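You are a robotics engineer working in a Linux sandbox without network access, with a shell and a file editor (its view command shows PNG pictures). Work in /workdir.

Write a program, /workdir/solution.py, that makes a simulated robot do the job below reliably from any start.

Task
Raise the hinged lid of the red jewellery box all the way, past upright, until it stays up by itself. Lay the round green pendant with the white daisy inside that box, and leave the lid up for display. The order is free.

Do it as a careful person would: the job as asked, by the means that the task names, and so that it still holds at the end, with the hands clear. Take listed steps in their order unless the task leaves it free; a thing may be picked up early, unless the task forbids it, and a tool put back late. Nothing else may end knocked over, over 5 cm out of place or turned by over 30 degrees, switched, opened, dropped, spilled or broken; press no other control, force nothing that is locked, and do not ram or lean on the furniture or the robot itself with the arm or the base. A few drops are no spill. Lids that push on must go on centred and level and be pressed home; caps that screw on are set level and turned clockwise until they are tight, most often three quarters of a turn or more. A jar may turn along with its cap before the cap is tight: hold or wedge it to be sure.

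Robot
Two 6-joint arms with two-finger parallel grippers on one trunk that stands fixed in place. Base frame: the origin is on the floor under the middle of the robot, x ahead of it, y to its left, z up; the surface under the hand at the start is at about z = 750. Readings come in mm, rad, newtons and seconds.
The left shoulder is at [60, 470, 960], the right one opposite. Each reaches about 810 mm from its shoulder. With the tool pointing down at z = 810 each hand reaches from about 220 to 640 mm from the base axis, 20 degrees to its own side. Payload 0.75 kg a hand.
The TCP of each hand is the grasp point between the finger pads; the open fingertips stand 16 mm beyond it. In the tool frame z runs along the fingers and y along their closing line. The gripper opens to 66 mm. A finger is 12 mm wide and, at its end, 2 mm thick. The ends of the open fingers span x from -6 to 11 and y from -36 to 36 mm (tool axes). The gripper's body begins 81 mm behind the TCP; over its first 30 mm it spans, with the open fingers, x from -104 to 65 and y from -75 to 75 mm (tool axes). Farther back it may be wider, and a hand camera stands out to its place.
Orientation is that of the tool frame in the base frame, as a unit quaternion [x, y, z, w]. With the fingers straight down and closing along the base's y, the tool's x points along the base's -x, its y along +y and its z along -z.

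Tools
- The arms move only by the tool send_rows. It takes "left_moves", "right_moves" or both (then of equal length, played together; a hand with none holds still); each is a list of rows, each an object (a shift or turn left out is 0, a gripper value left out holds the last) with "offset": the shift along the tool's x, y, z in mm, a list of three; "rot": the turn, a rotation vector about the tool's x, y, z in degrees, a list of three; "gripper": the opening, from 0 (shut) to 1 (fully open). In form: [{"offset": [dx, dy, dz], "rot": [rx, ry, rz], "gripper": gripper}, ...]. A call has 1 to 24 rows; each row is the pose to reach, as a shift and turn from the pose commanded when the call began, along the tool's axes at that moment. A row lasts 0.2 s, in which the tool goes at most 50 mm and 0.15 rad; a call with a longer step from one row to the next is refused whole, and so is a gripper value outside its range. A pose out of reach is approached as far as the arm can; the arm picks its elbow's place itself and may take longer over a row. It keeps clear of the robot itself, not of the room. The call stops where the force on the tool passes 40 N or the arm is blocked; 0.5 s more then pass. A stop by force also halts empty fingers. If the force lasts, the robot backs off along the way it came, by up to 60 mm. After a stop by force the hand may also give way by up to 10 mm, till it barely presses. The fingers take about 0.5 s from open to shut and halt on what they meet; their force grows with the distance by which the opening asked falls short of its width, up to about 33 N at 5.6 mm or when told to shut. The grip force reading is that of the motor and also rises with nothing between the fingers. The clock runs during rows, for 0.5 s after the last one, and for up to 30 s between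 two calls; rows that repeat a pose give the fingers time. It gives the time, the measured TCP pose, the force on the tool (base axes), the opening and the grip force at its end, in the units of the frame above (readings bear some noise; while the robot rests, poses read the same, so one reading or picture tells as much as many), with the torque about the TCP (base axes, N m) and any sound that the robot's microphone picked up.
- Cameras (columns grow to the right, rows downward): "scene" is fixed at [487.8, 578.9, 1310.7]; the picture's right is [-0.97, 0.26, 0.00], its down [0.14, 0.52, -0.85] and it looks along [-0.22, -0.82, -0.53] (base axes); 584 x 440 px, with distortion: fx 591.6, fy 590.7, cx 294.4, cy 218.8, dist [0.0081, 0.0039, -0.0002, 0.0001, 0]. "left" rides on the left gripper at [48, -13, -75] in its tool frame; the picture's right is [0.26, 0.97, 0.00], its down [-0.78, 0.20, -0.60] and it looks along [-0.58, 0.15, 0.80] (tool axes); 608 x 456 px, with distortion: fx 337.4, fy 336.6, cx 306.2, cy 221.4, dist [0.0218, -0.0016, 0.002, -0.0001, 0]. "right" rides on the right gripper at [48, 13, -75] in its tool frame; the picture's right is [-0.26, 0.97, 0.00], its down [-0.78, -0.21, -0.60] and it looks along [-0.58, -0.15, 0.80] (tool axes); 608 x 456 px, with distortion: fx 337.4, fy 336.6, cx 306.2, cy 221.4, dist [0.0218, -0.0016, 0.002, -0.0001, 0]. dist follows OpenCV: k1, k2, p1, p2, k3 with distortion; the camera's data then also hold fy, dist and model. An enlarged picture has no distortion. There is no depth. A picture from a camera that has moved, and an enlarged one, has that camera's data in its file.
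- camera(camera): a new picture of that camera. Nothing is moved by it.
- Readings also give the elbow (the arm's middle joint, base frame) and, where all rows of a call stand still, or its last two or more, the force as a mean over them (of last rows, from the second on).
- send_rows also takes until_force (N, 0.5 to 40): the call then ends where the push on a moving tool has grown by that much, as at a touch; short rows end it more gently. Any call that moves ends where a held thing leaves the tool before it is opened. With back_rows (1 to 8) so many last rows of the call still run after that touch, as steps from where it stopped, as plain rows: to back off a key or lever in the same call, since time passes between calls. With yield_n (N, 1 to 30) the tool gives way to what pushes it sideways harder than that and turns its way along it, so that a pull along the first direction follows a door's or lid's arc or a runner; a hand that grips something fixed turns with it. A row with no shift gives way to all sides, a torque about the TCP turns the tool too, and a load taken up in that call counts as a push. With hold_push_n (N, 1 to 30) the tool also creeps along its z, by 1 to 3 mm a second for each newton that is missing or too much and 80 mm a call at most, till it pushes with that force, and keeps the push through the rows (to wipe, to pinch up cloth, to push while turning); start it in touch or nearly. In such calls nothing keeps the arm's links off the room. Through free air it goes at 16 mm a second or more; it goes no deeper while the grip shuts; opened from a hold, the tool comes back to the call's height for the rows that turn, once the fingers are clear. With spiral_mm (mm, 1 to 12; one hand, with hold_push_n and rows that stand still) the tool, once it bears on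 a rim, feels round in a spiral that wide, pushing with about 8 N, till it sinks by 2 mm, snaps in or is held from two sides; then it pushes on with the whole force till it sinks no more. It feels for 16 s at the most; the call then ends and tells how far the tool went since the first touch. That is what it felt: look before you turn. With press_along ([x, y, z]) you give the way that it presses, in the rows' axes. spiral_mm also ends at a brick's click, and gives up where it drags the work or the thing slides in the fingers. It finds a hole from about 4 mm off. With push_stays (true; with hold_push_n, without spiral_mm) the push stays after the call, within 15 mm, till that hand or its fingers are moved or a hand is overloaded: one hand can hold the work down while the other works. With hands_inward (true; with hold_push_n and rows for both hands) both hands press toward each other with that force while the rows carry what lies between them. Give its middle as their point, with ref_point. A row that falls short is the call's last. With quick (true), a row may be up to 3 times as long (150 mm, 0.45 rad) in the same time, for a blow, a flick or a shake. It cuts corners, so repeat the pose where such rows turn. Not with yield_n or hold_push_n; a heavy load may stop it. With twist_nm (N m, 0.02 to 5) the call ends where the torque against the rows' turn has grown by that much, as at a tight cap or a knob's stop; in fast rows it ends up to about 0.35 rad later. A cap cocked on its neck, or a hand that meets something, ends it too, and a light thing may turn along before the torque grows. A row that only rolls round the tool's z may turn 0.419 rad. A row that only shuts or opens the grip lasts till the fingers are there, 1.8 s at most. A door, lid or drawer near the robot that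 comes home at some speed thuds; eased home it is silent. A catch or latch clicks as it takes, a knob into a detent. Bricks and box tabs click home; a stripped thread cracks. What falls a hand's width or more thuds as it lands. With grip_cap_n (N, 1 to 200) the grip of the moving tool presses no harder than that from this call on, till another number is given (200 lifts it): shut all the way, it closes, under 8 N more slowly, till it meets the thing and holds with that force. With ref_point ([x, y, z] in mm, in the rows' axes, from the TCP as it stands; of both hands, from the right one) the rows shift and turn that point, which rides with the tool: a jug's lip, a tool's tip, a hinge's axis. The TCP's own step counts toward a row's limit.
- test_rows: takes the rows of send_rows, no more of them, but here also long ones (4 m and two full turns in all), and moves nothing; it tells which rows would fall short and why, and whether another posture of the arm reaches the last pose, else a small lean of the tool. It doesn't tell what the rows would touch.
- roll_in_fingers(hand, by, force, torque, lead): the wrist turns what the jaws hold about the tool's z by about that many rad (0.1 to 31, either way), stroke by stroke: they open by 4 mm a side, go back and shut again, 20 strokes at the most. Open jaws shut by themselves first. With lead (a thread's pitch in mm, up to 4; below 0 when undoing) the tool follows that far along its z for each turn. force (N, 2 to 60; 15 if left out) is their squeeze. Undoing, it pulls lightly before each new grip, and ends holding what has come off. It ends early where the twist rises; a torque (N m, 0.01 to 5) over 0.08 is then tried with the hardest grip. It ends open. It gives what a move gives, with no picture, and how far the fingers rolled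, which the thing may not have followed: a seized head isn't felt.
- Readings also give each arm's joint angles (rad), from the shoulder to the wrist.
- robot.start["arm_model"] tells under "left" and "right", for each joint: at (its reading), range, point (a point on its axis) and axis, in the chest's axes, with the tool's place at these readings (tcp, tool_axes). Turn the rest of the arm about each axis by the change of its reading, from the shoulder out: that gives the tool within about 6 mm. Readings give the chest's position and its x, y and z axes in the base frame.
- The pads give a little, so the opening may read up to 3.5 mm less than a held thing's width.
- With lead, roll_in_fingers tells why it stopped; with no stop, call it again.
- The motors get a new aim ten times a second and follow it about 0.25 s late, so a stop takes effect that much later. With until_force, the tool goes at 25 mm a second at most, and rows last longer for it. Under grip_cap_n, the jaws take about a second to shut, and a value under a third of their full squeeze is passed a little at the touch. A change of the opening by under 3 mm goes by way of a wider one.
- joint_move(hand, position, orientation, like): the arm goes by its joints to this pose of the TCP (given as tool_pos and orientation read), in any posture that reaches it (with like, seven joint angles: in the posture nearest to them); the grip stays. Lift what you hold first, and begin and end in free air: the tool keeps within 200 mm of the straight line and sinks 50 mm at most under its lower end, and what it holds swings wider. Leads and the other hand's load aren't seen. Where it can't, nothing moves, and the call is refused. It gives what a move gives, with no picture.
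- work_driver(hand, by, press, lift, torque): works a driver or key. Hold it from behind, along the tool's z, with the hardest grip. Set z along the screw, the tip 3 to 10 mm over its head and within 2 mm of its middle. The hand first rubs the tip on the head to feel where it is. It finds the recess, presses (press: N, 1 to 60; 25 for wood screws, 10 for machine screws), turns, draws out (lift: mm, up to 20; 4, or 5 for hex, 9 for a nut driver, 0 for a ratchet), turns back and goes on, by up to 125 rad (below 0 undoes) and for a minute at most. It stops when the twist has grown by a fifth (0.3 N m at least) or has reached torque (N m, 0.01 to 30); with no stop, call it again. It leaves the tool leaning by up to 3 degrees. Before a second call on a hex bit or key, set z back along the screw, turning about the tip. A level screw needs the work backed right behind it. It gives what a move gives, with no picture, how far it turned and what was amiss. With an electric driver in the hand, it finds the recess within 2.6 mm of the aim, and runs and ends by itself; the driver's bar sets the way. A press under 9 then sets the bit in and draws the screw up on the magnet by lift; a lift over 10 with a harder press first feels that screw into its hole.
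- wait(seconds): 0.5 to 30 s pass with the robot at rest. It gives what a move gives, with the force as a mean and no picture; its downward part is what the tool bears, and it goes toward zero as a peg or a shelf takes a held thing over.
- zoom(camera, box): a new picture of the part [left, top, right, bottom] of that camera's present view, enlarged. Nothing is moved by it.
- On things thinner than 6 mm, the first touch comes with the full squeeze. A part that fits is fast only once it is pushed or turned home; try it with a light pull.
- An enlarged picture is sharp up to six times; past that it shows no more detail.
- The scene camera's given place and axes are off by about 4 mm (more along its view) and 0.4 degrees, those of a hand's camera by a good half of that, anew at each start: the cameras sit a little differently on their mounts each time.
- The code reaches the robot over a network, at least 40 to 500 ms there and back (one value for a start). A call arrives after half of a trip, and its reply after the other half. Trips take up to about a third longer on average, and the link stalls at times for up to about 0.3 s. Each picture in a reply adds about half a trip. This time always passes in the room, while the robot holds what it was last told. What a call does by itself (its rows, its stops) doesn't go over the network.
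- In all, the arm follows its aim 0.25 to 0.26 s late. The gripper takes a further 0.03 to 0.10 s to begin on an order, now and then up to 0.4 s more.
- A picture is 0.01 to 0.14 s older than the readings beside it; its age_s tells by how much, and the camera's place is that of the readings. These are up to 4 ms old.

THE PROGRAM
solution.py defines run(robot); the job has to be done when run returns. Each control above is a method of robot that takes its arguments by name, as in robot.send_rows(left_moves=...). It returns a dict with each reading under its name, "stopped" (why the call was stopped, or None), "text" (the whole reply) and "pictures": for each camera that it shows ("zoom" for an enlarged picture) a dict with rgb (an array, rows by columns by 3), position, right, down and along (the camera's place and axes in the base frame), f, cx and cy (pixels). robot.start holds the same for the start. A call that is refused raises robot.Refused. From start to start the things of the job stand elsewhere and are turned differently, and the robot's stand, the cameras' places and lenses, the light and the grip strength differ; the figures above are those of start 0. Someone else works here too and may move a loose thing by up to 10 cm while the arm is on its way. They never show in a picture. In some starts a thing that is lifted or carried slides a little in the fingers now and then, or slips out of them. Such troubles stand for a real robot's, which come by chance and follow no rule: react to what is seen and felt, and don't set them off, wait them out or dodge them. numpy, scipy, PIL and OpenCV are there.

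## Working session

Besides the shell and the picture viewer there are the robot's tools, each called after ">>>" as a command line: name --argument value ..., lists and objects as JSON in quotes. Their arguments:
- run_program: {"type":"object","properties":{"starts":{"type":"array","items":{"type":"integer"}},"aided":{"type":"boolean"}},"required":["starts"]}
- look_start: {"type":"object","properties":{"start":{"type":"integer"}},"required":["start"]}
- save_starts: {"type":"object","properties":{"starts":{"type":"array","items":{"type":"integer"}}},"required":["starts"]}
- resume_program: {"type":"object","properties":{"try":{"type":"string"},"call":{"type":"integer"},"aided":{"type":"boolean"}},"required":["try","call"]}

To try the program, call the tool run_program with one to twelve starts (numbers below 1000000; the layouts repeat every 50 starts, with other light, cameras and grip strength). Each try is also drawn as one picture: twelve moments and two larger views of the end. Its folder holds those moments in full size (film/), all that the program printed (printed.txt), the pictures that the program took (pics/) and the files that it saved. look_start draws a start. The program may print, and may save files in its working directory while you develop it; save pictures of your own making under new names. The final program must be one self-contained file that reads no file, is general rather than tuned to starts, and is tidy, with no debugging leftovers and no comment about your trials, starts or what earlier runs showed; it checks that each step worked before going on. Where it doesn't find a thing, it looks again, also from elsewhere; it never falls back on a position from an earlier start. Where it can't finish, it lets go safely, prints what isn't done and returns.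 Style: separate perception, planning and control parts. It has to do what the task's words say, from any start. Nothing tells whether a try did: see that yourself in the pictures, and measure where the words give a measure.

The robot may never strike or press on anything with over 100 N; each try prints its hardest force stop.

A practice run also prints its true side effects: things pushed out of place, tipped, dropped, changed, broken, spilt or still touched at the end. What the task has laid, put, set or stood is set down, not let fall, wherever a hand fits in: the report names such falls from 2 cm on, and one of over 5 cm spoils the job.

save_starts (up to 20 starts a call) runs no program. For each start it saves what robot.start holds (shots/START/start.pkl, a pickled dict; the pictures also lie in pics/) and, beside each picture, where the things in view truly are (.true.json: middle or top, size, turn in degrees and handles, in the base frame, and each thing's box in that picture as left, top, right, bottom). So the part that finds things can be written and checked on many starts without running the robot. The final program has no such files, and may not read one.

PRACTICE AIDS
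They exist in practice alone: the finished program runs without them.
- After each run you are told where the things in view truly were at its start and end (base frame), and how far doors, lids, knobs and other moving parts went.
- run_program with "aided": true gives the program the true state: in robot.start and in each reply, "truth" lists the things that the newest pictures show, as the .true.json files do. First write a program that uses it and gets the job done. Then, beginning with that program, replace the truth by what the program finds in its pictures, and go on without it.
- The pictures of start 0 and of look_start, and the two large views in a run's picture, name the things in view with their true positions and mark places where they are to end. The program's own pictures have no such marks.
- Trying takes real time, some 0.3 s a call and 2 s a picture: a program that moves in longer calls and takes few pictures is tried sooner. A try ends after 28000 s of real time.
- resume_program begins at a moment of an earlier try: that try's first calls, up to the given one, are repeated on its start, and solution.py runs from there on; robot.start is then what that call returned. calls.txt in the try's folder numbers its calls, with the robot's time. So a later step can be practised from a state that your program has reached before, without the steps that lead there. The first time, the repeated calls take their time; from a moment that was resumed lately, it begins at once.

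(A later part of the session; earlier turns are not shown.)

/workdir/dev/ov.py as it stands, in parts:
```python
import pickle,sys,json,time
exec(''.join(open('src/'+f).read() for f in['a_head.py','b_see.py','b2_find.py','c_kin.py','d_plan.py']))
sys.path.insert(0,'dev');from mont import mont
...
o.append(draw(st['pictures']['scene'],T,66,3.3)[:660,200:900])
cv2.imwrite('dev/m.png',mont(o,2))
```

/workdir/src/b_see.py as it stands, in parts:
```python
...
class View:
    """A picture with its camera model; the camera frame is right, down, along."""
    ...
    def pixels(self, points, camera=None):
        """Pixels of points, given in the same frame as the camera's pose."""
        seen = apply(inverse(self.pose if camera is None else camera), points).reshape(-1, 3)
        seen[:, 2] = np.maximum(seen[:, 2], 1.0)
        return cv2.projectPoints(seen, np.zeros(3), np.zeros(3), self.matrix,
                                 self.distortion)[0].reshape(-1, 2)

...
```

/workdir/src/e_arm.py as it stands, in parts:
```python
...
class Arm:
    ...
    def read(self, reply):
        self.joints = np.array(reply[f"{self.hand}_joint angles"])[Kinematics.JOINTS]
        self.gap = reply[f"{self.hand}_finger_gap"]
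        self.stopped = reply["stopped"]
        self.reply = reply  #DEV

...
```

```bash
cd /workdir && tail -22 runs/007_start0/trace.txt; cat dev/lst.py; python3 dev/lst.py | head -50
```

```text
right 40 20 6.09 [6.0 8.0 5.0]
follow left [279.6 348.0 950.7] [0.4 2.0 -0.7 0.1 0.0 0.0] 65.60 [10.0 -6.7 -0.4] 
follow right [364.9 -54.7 845.8] [0.0 1.0 -0.2 0.0 0.1 0.1] 66.00 [-8.6 -14.5 2.0] 
look 5 right 50.80
box 1.00 1.73 104.27 90 [-0.3 -0.1 0.1 1.9 -0.1 -2.4 445.8 19.0 -0.5 749.8] [0.0 -0.1 0.0 0.0 0.1 0.0]
grasp 67.93 20 102.45
follow right [277.5 -256.4 820.0] [-0.8 -2.4 -3.3 -0.3 0.3 0.1] 66.00 [8.7 9.2 -6.8] 
look 6 right 54.50
pendant 1.00 0.27 [298.8 -194.5 752.3] [-0.3 -0.0 0.1 1.8 -0.0 -2.4 445.5 18.9 -0.5 749.3] [0.0 -0.0 0.1 -0.0 0.0 -0.0]
follow right [298.8 -196.3 769.4] [-0.7 -0.2 -0.4 -0.0 0.3 0.1] 66.00 [-6.5 -8.0 6.4] 
look 7 right 57.30
pendant 1.00 0.17 [326.3 -236.6 752.1] [-0.3 -0.0 0.1 1.8 -0.1 -2.4 445.6 18.8 -0.5 749.1] [-0.0 0.0 0.1 -0.0 -0.0 -0.0]
follow right [327.3 -233.5 755.1] [0.1 -0.5 -0.3 0.1 0.1 -0.0] 66.00 [-9.6 -4.7 5.2] 
look 8 right 60.90
pendant 1.00 0.29 [326.9 -236.5 752.1] [-0.3 -0.0 0.1 1.9 -0.2 -2.5 445.8 18.7 -0.5 749.1] [-0.0 0.0 0.1 -0.0 -0.0 -0.0]
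follow right [328.7 -233.0 752.4] [-0.6 -0.8 -4.6 -0.2 0.4 -1.0] 66.00 [-12.2 -10.9 19.4] 
look 9 right 63.20
pendant 1.00 0.40 [327.4 -236.7 752.0] [-0.3 -0.1 0.1 1.9 -0.1 -2.5 445.7 18.6 -0.4 749.0] [-0.0 -0.0 0.3 0.0 -0.0 0.0]
gap right [327.2 -232.8 752.4] 49.30 0.90 stopped in row 1 (right hand): the force on the tool passed its limit at 40 N (the readings are from after the stop); the commanded pose is now the measured one
look 10 right 65.60
follow right [332.3 -232.3 797.0] [-3.6 -1.6 -5.3 -0.6 1.0 -0.3] 51.80 [-2.6 0.1 -10.7] 
look 11 right 69.00
import json,glob,pickle,sys
import numpy as np
for s in sorted(int(p.split('/')[1]) for p in glob.glob('shots/*')):
    T={}
    for c in ['left','right','scene']:
        for t in json.load(open(f'shots/{s}/pics/000_{c}.true.json'))['things']: T[t['name']]=t
    d=pickle.load(open(f'shots/{s}/start.pkl','rb'))
    b=T.get('red jewellery box',{});p=T.get('daisy pendant',{});l=T.get('red jewellery box lid',{})
    print(s,'box',b.get('centre'),b.get('size'),b.get('yaw'),'h',l.get('handles'),l.get('shut_open'),'pend',p.get('centre'),p.get('size'),'cam',d['pictures']['scene']['position'],d['pictures']['scene']['rgb'].shape,d['pictures']['left']['rgb'].shape)
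0 box [440.0, 20.0, 767.0] [110.0, 100.0, 34.0] -90.0 h [[384.0, 20.0, 787.0]] [0.0, 105.0] pend [300.0, -195.0, 751.0] [48.0, 48.0, 3.0] cam [ 487.8  578.9 1310.7] (440, 584, 3) (456, 608, 3)
1 box [440.0, 70.0, 767.0] [110.0, 100.0, 34.0] -90.0 h [[384.0, 70.0, 787.0]] [0.0, 105.0] pend [418.0, -143.0, 751.0] [48.0, 48.0, 3.0] cam [ 788.5 -213.6 1475. ] (440, 584, 3) (456, 608, 3)
2 box [390.0, 70.0, 767.0] [110.0, 100.0, 34.0] -90.0 h [[334.0, 70.0, 787.0]] [0.0, 105.0] pend [323.0, -216.0, 751.0] [48.0, 48.0, 3.0] cam [ 633.1 -577.4 1832.8] (440, 584, 3) (456, 608, 3)
3 box [490.0, -30.0, 767.0] [110.0, 100.0, 34.0] -90.0 h [[434.0, -30.0, 787.0]] [0.0, 105.0] pend [309.0, -126.0, 751.0] [48.0, 48.0, 3.0] cam [ 854.3 -225.8 1445.3] (440, 584, 3) (456, 608, 3)
4 box [390.0, 70.0, 767.0] [110.0, 100.0, 34.0] -90.0 h [[334.0, 70.0, 787.0]] [0.0, 105.0] pend [350.0, -75.0, 751.0] [48.0, 48.0, 3.0] cam [ 280.   648.7 1343.7] (440, 584, 3) (456, 608, 3)
5 box [440.0, 20.0, 767.0] [110.0, 100.0, 34.0] -90.0 h [[384.0, 20.0, 787.0]] [0.0, 105.0] pend [256.0, -102.0, 751.0] [48.0, 48.0, 3.0] cam [-200.7 -455.  1392.1] (440, 584, 3) (456, 608, 3)
6 box [440.0, 20.0, 767.0] [110.0, 100.0, 34.0] -90.0 h [[384.0, 20.0, 787.0]] [0.0, 105.0] pend [272.0, -121.0, 751.0] [48.0, 48.0, 3.0] cam [ 744.7   42.8 1530.9] (440, 584, 3) (456, 608, 3)
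7 box [440.0, 20.0, 767.0] [110.0, 100.0, 34.0] -90.0 h [[384.0, 20.0, 787.0]] [0.0, 105.0] pend [407.0, -170.0, 751.0] [48.0, 48.0, 3.0] cam [ 846.2   34.7 1453.6] (440, 584, 3) (456, 608, 3)
8 box [390.0, 20.0, 767.0] [110.0, 100.0, 34.0] -90.0 h [[334.0, 20.0, 787.0]] [0.0, 105.0] pend [348.0, -134.0, 751.0] [48.0, 48.0, 3.0] cam [-144.3 -383.2 1400.8] (440, 584, 3) (456, 608, 3)
9 box [440.0, 120.0, 767.0] [110.0, 100.0, 34.0] -90.0 h [[384.0, 120.0, 787.0]] [0.0, 105.0] pend [295.0, -70.0, 751.0] [48.0, 48.0, 3.0] cam [-170.6  550.4 1369. ] (440, 584, 3) (456, 608, 3)
10 box [440.0, 20.0, 767.0] [110.0, 100.0, 34.0] -90.0 h [[384.0, 20.0, 787.0]] [0.0, 105.0] pend [266.0, -203.0, 751.0] [48.0, 48.0, 3.0] cam [ 849.3 -146.3 1443.1] (440, 584, 3) (456, 608, 3)
11 box [390.0, 70.0, 767.0] [110.0, 100.0, 34.0] -90.0 h [[334.0, 70.0, 787.0]] [0.0, 105.0] pend [388.0, -133.0, 751.0] [48.0, 48.0, 3.0] cam [ 897.7 -134.7 1336.7] (440, 584, 3) (456, 608, 3)
12 box [390.0, 70.0, 767.0] [110.0, 100.0, 34.0] -90.0 h [[334.0, 70.0, 787.0]] [0.0, 105.0] pend [308.0, -105.0, 751.0] [48.0, 48.0, 3.0] cam [-106.4 -378.8 1448.8] (440, 584, 3) (456, 608, 3)
13 box [490.0, 70.0, 767.0] [110.0, 100.0, 34.0] -90.0 h [[434.0, 70.0, 787.0]] [0.0, 105.0] pend [305.0, -137.0, 751.0] [48.0, 48.0, 3.0] cam [ 856.4 -355.3 1846.8] (440, 584, 3) (456, 608, 3)
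14 box [390.0, 70.0, 767.0] [110.0, 100.0, 34.0] -90.0 h [[334.0, 70.0, 787.0]] [0.0, 105.0] pend [319.0, -147.0, 751.0] [48.0, 48.0, 3.0] cam [ 797.8 -187.5 1423. ] (440, 584, 3) (456, 608, 3)
15 box [390.0, 120.0, 767.0] [110.0, 100.0, 34.0] -90.0 h [[334.0, 120.0, 787.0]] [0.0, 105.0] pend [216.0, -24.0, 751.0] [48.0, 48.0, 3.0] cam [ 944.8  542.6 1644.6] (440, 584, 3) (456, 608, 3)
16 box [390.0, 120.0, 767.0] [110.0, 100.0, 34.0] -90.0 h [[334.0, 120.0, 787.0]] [0.0, 105.0] pend [279.0, 89.0, 751.0] [48.0, 48.0, 3.0] cam [ -86.1  437.8 1547.3] (440, 584, 3) (456, 608, 3)
17 box [440.0, 120.0, 767.0] [110.0, 100.0, 34.0] -90.0 h [[384.0, 120.0, 787.0]] [0.0, 105.0] pend [284.0, -126.0, 751.0] [48.0, 48.0, 3.0] cam [ 845.9  -67.1 1438.9] (440, 584, 3) (456, 608, 3)
18 box [390.0, 70.0, 767.0] [110.0, 100.0, 34.0] -90.0 h [[334.0, 70.0, 787.0]] [0.0, 105.0] pend [233.0, -146.0, 751.0] [48.0, 48.0, 3.0] cam [ 742.5 -457.5 1806.7] (440, 584, 3) (456, 608, 3)
19 box [390.0, 120.0, 767.0] [110.0, 100.0, 34.0] -90.0 h [[334.0, 120.0, 787.0]] [0.0, 105.0] pend [245.0, -116.0, 751.0] [48.0, 48.0, 3.0] cam [ 728.9  117.3 1515. ] (440, 584, 3) (456, 608, 3)
20 box [390.0, 120.0, 767.0] [110.0, 100.0, 34.0] -90.0 h [[334.0, 120.0, 787.0]] [0.0, 105.0] pend [251.0, 5.0, 751.0] [48.0, 48.0, 3.0] cam [ 778.4  331.4 1406.8] (440, 584, 3) (456, 608, 3)
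21 box [390.0, 70.0, 767.0] [110.0, 100.0, 34.0] -90.0 h [[334.0, 70.0, 787.0]] [0.0, 105.0] pend [266.0, -136.0, 751.0] [48.0, 48.0, 3.0] cam [-180.  -460.4 1385.9] (440, 584, 3) (456, 608, 3)
22 box [390.0, 20.0, 767.0] [110.0, 100.0, 34.0] -90.0 h [[334.0, 20.0, 787.0]] [0.0, 105.0] pend [253.0, -123.0, 751.0] [48.0, 48.0, 3.0] cam [-158.  -527.  1339.4] (440, 584, 3) (456, 608, 3)
23 box [390.0, 70.0, 767.0] [110.0, 100.0, 34.0] -90.0 h [[334.0, 70.0, 787.0]] [0.0, 105.0] pend [221.0, -42.0, 751.0] [48.0, 48.0, 3.0] cam [ 818.9  268.4 1364.3] (440, 584, 3) (456, 608, 3)
24 box [490.0, 70.0, 767.0] [110.0, 100.0, 34.0] -90.0 h [[434.0, 70.0, 787.0]] [0.0, 105.0] pend [299.0, -166.0, 751.0] [48.0, 48.0, 3.0] cam [ 952.7 -136.3 1327.4] (440, 584, 3) (456, 608, 3)
25 box [390.0, 20.0, 767.0] [110.0, 100.0, 34.0] -90.0 h [[334.0, 20.0, 787.0]] [0.0, 105.0] pend [286.0, -286.0, 751.0] [48.0, 48.0, 3.0] cam [ 841.1 -602.2 1765.1] (440, 584, 3) (456, 608, 3)
26 box [440.0, 70.0, 767.0] [110.0, 100.0, 34.0] -90.0 h [[384.0, 70.0, 787.0]] [0.0, 105.0] pend [411.0, -212.0, 751.0] [48.0, 48.0, 3.0] cam [ 948.1 -231.9 1311.4] (440, 584, 3) (456, 608, 3)
27 box [390.0, 120.0, 767.0] [110.0, 100.0, 34.0] -90.0 h [[334.0, 120.0, 787.0]] [0.0, 105.0] pend [286.0, -151.0, 751.0] [48.0, 48.0, 3.0] cam [ 667.2  -60.8 1555.9] (440, 584, 3) (456, 608, 3)
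28 box [390.0, 70.0, 767.0] [110.0, 100.0, 34.0] -90.0 h [[334.0, 70.0, 787.0]] [0.0, 105.0] pend [317.0, -132.0, 751.0] [48.0, 48.0, 3.0] cam [ 294.9  617.4 1316.5] (440, 584, 3) (456, 608, 3)
29 box [440.0, 20.0, 767.0] [110.0, 100.0, 34.0] -90.0 h [[384.0, 20.0, 787.0]] [0.0, 105.0] pend [255.0, -172.0, 751.0] [48.0, 48.0, 3.0] cam [ 717.7 -561.9 1833.1] (440, 584, 3) (456, 608, 3)
30 box [440.0, 70.0, 767.0] [110.0, 100.0, 34.0] -90.0 h [[384.0, 70.0, 787.0]] [0.0, 105.0] pend [326.0, -44.0, 751.0] [48.0, 48.0, 3.0] cam [ 712.   267.7 1507.8] (440, 584, 3) (456, 608, 3)
31 box [390.0, 70.0, 767.0] [110.0, 100.0, 34.0] -90.0 h [[334.0, 70.0, 787.0]] [0.0, 105.0] pend [347.0, -40.0, 751.0] [48.0, 48.0, 3.0] cam [ 302.  -501.8 1420.9] (440, 584, 3) (456, 608, 3)
32 box [390.0, 20.0, 767.0] [110.0, 100.0, 34.0] -90.0 h [[334.0, 20.0, 787.0]] [0.0, 105.0] pend [213.0, -195.0, 751.0] [48.0, 48.0, 3.0] cam [ 320.8  590.3 1349. ] (440, 584, 3) (456, 608, 3)
33 box [440.0, 20.0, 767.0] [110.0, 100.0, 34.0] -90.0 h [[384.0, 20.0, 787.0]] [0.0, 105.0] pend [324.0, -36.0, 751.0] [48.0, 48.0, 3.0] cam [ 925.7  -78.8 1323.2] (440, 584, 3) (456, 608, 3)
34 box [390.0, 70.0, 767.0] [110.0, 100.0, 34.0] -90.0 h [[334.0, 70.0, 787.0]] [0.0, 105.0] pend [259.0, -30.0, 751.0] [48.0, 48.0, 3.0] cam [ 883.6   52.9 1305.3] (440, 584, 3) (456, 608, 3)
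35 box [490.0, 70.0, 767.0] [110.0, 100.0, 34.0] -90.0 h [[434.0, 70.0, 787.0]] [0.0, 105.0] pend [297.0, -49.0, 751.0] [48.0, 48.0, 3.0] cam [ 869.9  -32.9 1471.2] (440, 584, 3) (456, 608, 3)
36 box [390.0, 70.0, 767.0] [110.0, 100.0, 34.0] -90.0 h [[334.0, 70.0, 787.0]] [0.0, 105.0] pend [412.0, -121.0, 751.0] [48.0, 48.0, 3.0] cam [ 773.5 -219.7 1450.8] (440, 584, 3) (456, 608, 3)
37 box [490.0, 70.0, 767.0] [110.0, 100.0, 34.0] -90.0 h [[434.0, 70.0, 787.0]] [0.0, 105.0] pend [304.0, -59.0, 751.0] [48.0, 48.0, 3.0] cam [1072.6  566.  1577.7] (440, 584, 3) (456, 608, 3)
38 box [390.0, 70.0, 767.0] [110.0, 100.0, 34.0] -90.0 h [[334.0, 70.0, 787.0]] [0.0, 105.0] pend [264.0, -29.0, 751.0] [48.0, 48.0, 3.0] cam [ -87.  -417.1 1441.6] (440, 584, 3) (456, 608, 3)
39 box [440.0, 120.0, 767.0] [110.0, 100.0, 34.0] -90.0 h [[384.0, 120.0, 787.0]] [0.0, 105.0] pend [234.0, -102.0, 751.0] [48.0, 48.0, 3.0] cam [ 929.2  -35.2 1334. ] (440, 584, 3) (456, 608, 3)
```

```bash
cd /workdir && cat dev/ov.py; cat > dev/stand.py <<'E'
import pickle,sys
exec(''.join(open('src/'+f).read() for f in['a_head.py','b_see.py']))
ims=[]
for s in (32,31,15,23,4,18):
    st=pickle.load(open(f'shots/{s}/start.pkl','rb'));v=View(st['pictures']['scene'])
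    im=(255*(st['pictures']['scene']['rgb']/255.)**0.6).astype(np.uint8).copy()
    for (x,z,c) in ((172,818,(255,0,0)),(172,750,(0,255,0)),(120,750,(0,0,255))):
        for p in v.pixels(np.array([[x,y,z] for y in range(-600,601,50)],float)):
            cv2.circle(im,tuple(np.rint(p).astype(int).tolist()),1,c,-1)
    cv2.putText(im,str(s),(5,20),0,0.7,(255,255,0),2)
    ims.append(im)
cv2.imwrite('dev/m.png',np.vstack([np.hstack(ims[:3]),np.hstack(ims[3:])])[...,::-1])
E
python3 dev/stand.py
```

```text
import pickle,sys,json,time
exec(''.join(open('src/'+f).read() for f in['a_head.py','b_see.py','b2_find.py','c_kin.py','d_plan.py']))
sys.path.insert(0,'dev');from mont import mont
def draw(p,T,gap,up=1):
    v=View(p);im=cv2.resize(np.clip(p['rgb'][...,::-1]*1.6,0,255).astype(np.uint8),None,fx=up,fy=up,interpolation=cv2.INTER_CUBIC)
    parts=[finger_hull(gap,-1),finger_hull(gap,1)]+[corners(b) for b in BL]
    for part,c in zip(parts,[(0,255,0),(0,255,0),(0,255,255),(255,0,255),(255,255,0)]):
        px=np.rint(v.pixels(apply(T,part))*up).astype(int)
        for i in range(8):
            for b in(1,2,4):
                if i&b: cv2.line(im,tuple(px[i]),tuple(px[i^b]),c,1)
    return im
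BL=[((-22, -75, -100), (22, 75, -55)),((-118, -26, -135), (-60, 26, -94)),((38, -30, -102), (72, 30, -66))]
log=pickle.load(open('runs/003_start0/log.pkl','rb'));st=pickle.load(open('shots/0/start.pkl','rb'));K=Kinematics(st,'left')
T=K.forward(np.array(log[2][1]['left_joint angles'])[K.JOINTS]+np.radians([.7,-.7,.9,-.4,-2.4,3.2]));T=shifted(T,[0,-8,0])
o=[draw(log[3][1]['pictures']['zoom'],T,66,1.5)]
st=pickle.load(open('shots/6/start.pkl','rb'));K=Kinematics(st,'right')
T=K.forward(np.array(st['right_joint angles'])[K.JOINTS]+np.radians([.7,.4,-.5,-1.8,.3,-.7]));T=shifted(T,[1,2,0])
o.append(draw(st['pictures']['scene'],T,66,3.3)[:660,200:900])
cv2.imwrite('dev/m.png',mont(o,2))
```

View /workdir/dev/m.png

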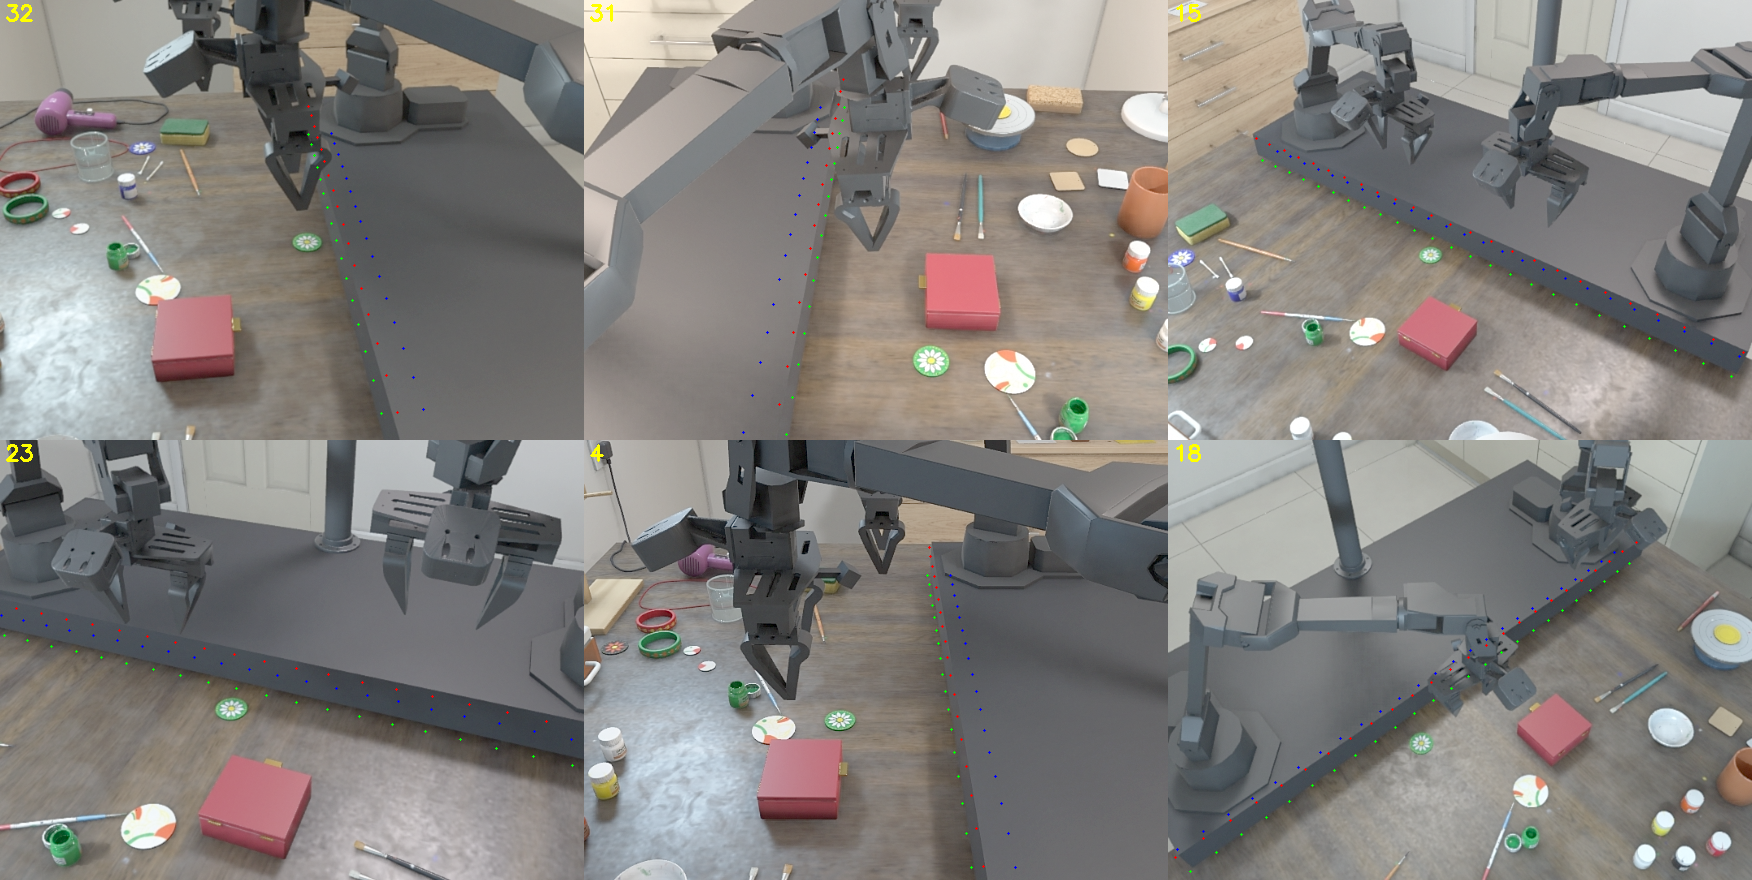

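```bash
cd /workdir && cat > dev/stand.py <<'E'
import pickle,sys
exec(''.join(open('src/'+f).read() for f in['a_head.py','b_see.py']))
xs=np.arange(150,191,1.);zs=np.arange(750,851,1.)
S=np.zeros((len(xs),len(zs)))
ys=np.arange(-400,401,20.)
P=np.array(np.meshgrid(xs,ys,zs,indexing='ij')).reshape(3,-1).T
for s in range(40):
    st=pickle.load(open(f'shots/{s}/start.pkl','rb'));v=View(st['pictures']['scene'])
    g=np.log(v.rgb+10);m=np.sqrt((cv2.Sobel(g,-1,1,0)**2+cv2.Sobel(g,-1,0,1)**2).sum(2))
    px=np.rint(v.pixels(P)).astype(int);ok=(px>=0).all(1)&(px[:,0]<584)&(px[:,1]<440)
    val=np.where(ok,np.tanh(m[px[:,1].clip(0,439),px[:,0].clip(0,583)]/0.5),0.3)
    S+=val.reshape(len(xs),len(ys),len(zs)).mean(1)
    if s<6: print(st['chest position'],st['arm_model']['left']['point'][0])
for lo,hi in((0,45),(55,100)):
    i,j=np.unravel_index(S[:,lo:hi].argmax(),S[:,lo:hi].shape);print(xs[i],zs[j+lo],S[i,j+lo]/40,S.mean()/40)
E
python3 dev/stand.py; python3 dev/pl.py
```

```text
[-0.1, 0.1, 960.0] [60.0, 470.0, -48.0]
[-0.1, -0.0, 959.9] [60.0, 470.0, -48.0]
[-0.1, -0.1, 960.1] [60.0, 470.0, -48.0]
[-0.2, -0.1, 960.1] [60.0, 470.0, -48.1]
[-0.0, 0.1, 959.9] [60.0, 470.0, -48.0]
[0.0, -0.1, 959.9] [60.0, 470.0, -48.1]
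176.0 759.0 0.6584463275969028 0.3696112036718961
180.0 835.0 0.6067545063793659 0.3696112036718961
(440.0, 20.0)
   l -50:1.8(0,-8) -40:2.4(2,0) -40:6.0(6,-4) -30:5.1(8,-8) -20:3.5(8,-8) 0:2.6(8,0) | pick 0:- 5:10 6:15 7:- 10:- 29:30 33:10
   r 50:0.0(-6,-8) 40:2.4(2,4) 40:6.0(6,8) 30:5.1(8,8) 20:3.5(8,8) 0:2.6(8,0) | pick 0:10 5:10 6:10 7:10 10:10 29:10 33:10
(440.0, 70.0)
   l -50:1.8(0,-8) -40:2.4(2,0) -40:6.0(6,-4) -30:5.1(8,-8) -20:3.5(8,-8) 0:2.6(8,0) | pick 1:- 26:- 30:10
   r - - - 60:1.1(6,-4) 50:1.7(8,8) 20:0.7(6,8) | pick 1:10 26:10 30:10
(390.0, 70.0)
   l -50:1.8(0,-8) -40:2.4(2,0) -40:6.0(6,-4) -30:5.1(8,-8) -20:3.5(8,-8) 0:2.6(8,0) | pick 2:- 4:15 11:35 12:15 14:30 18:20 21:20 23:10 28:25 31:10 34:10 36:35 38:10
   r - 50:0.6(2,-8) 40:6.0(6,4) 30:5.1(8,8) 20:3.5(8,8) 10:1.3(8,4) | pick 2:10 4:10 11:10 12:10 14:10 18:10 21:10 23:10 28:10 31:10 34:10 36:10 38:10
(490.0, -30.0)
   l - - - -60:1.1(6,4) -30:2.4(8,-8) -20:0.7(8,-8) | pick 3:25
   r 50:0.6(-4,-4) 40:2.4(2,8) 40:6.0(6,8) 30:5.1(8,8) 20:3.5(8,8) 0:2.6(8,0) | pick 3:10
(390.0, 20.0)
   l -50:1.8(0,-8) -40:2.4(2,0) -40:6.0(6,-4) -30:5.1(8,-8) -20:3.5(8,-8) 0:2.6(8,0) | pick 8:30 22:15 25:- 32:35
   r 50:1.8(0,8) 40:2.4(2,8) 40:6.0(6,8) 30:5.1(8,8) 20:3.5(8,8) 0:2.6(8,0) | pick 8:10 22:10 25:10 32:10
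(440.0, 120.0)
   l -50:1.8(0,-8) -40:2.4(2,0) -40:6.0(6,-4) -30:5.1(8,-8) -20:3.5(8,-8) 0:2.6(8,0) | pick 9:10 17:20 39:10
   r - - - - - 60:0.0(0,-8) | pick 9:10 17:10 39:10
(490.0, 70.0)
   l -50:1.8(0,-8) -40:2.4(2,0) -40:6.0(6,-4) -30:5.1(8,-8) -20:3.5(8,-8) 0:2.6(8,0) | pick 13:25 24:30 35:10 37:10
   r - - - - 50:0.0(-8,-8) 50:0.0(8,0) | pick 13:10 24:10 35:10 37:10
(390.0, 120.0)
   l -50:1.8(0,-8) -40:2.4(2,0) -40:6.0(6,-4) -30:5.1(8,-8) -20:3.5(8,-8) 0:2.6(8,0) | pick 15:10 16:10 19:15 20:10 27:25
   r - - - - 60:1.3(8,0) 60:0.0(8,8) | pick 15:10 16:10 19:10 20:10 27:10
(490, 20)
   l - -40:2.4(2,0) -40:6.0(6,-4) -30:5.1(8,-8) -20:3.5(8,-8) 0:2.6(8,0) | pick
   r - - 50:0.0(-2,-8) 40:4.1(8,4) 20:3.5(8,8) 10:1.3(8,4) | pick
(440, -30)
   l - -50:2.1(4,4) -40:6.0(6,-4) -30:5.1(8,-8) -20:3.5(8,-8) 0:2.6(8,0) | pick
   r 50:1.8(0,8) 40:2.4(2,8) 40:6.0(6,8) 30:5.1(8,8) 20:3.5(8,8) 0:2.6(8,0) | pick
(490, 120)
   l -50:1.8(0,-8) -40:2.4(2,0) -40:6.0(6,-4) -30:5.1(8,-8) -20:3.5(8,-8) 0:2.6(8,0) | pick
   r - - - - - - | pick
```

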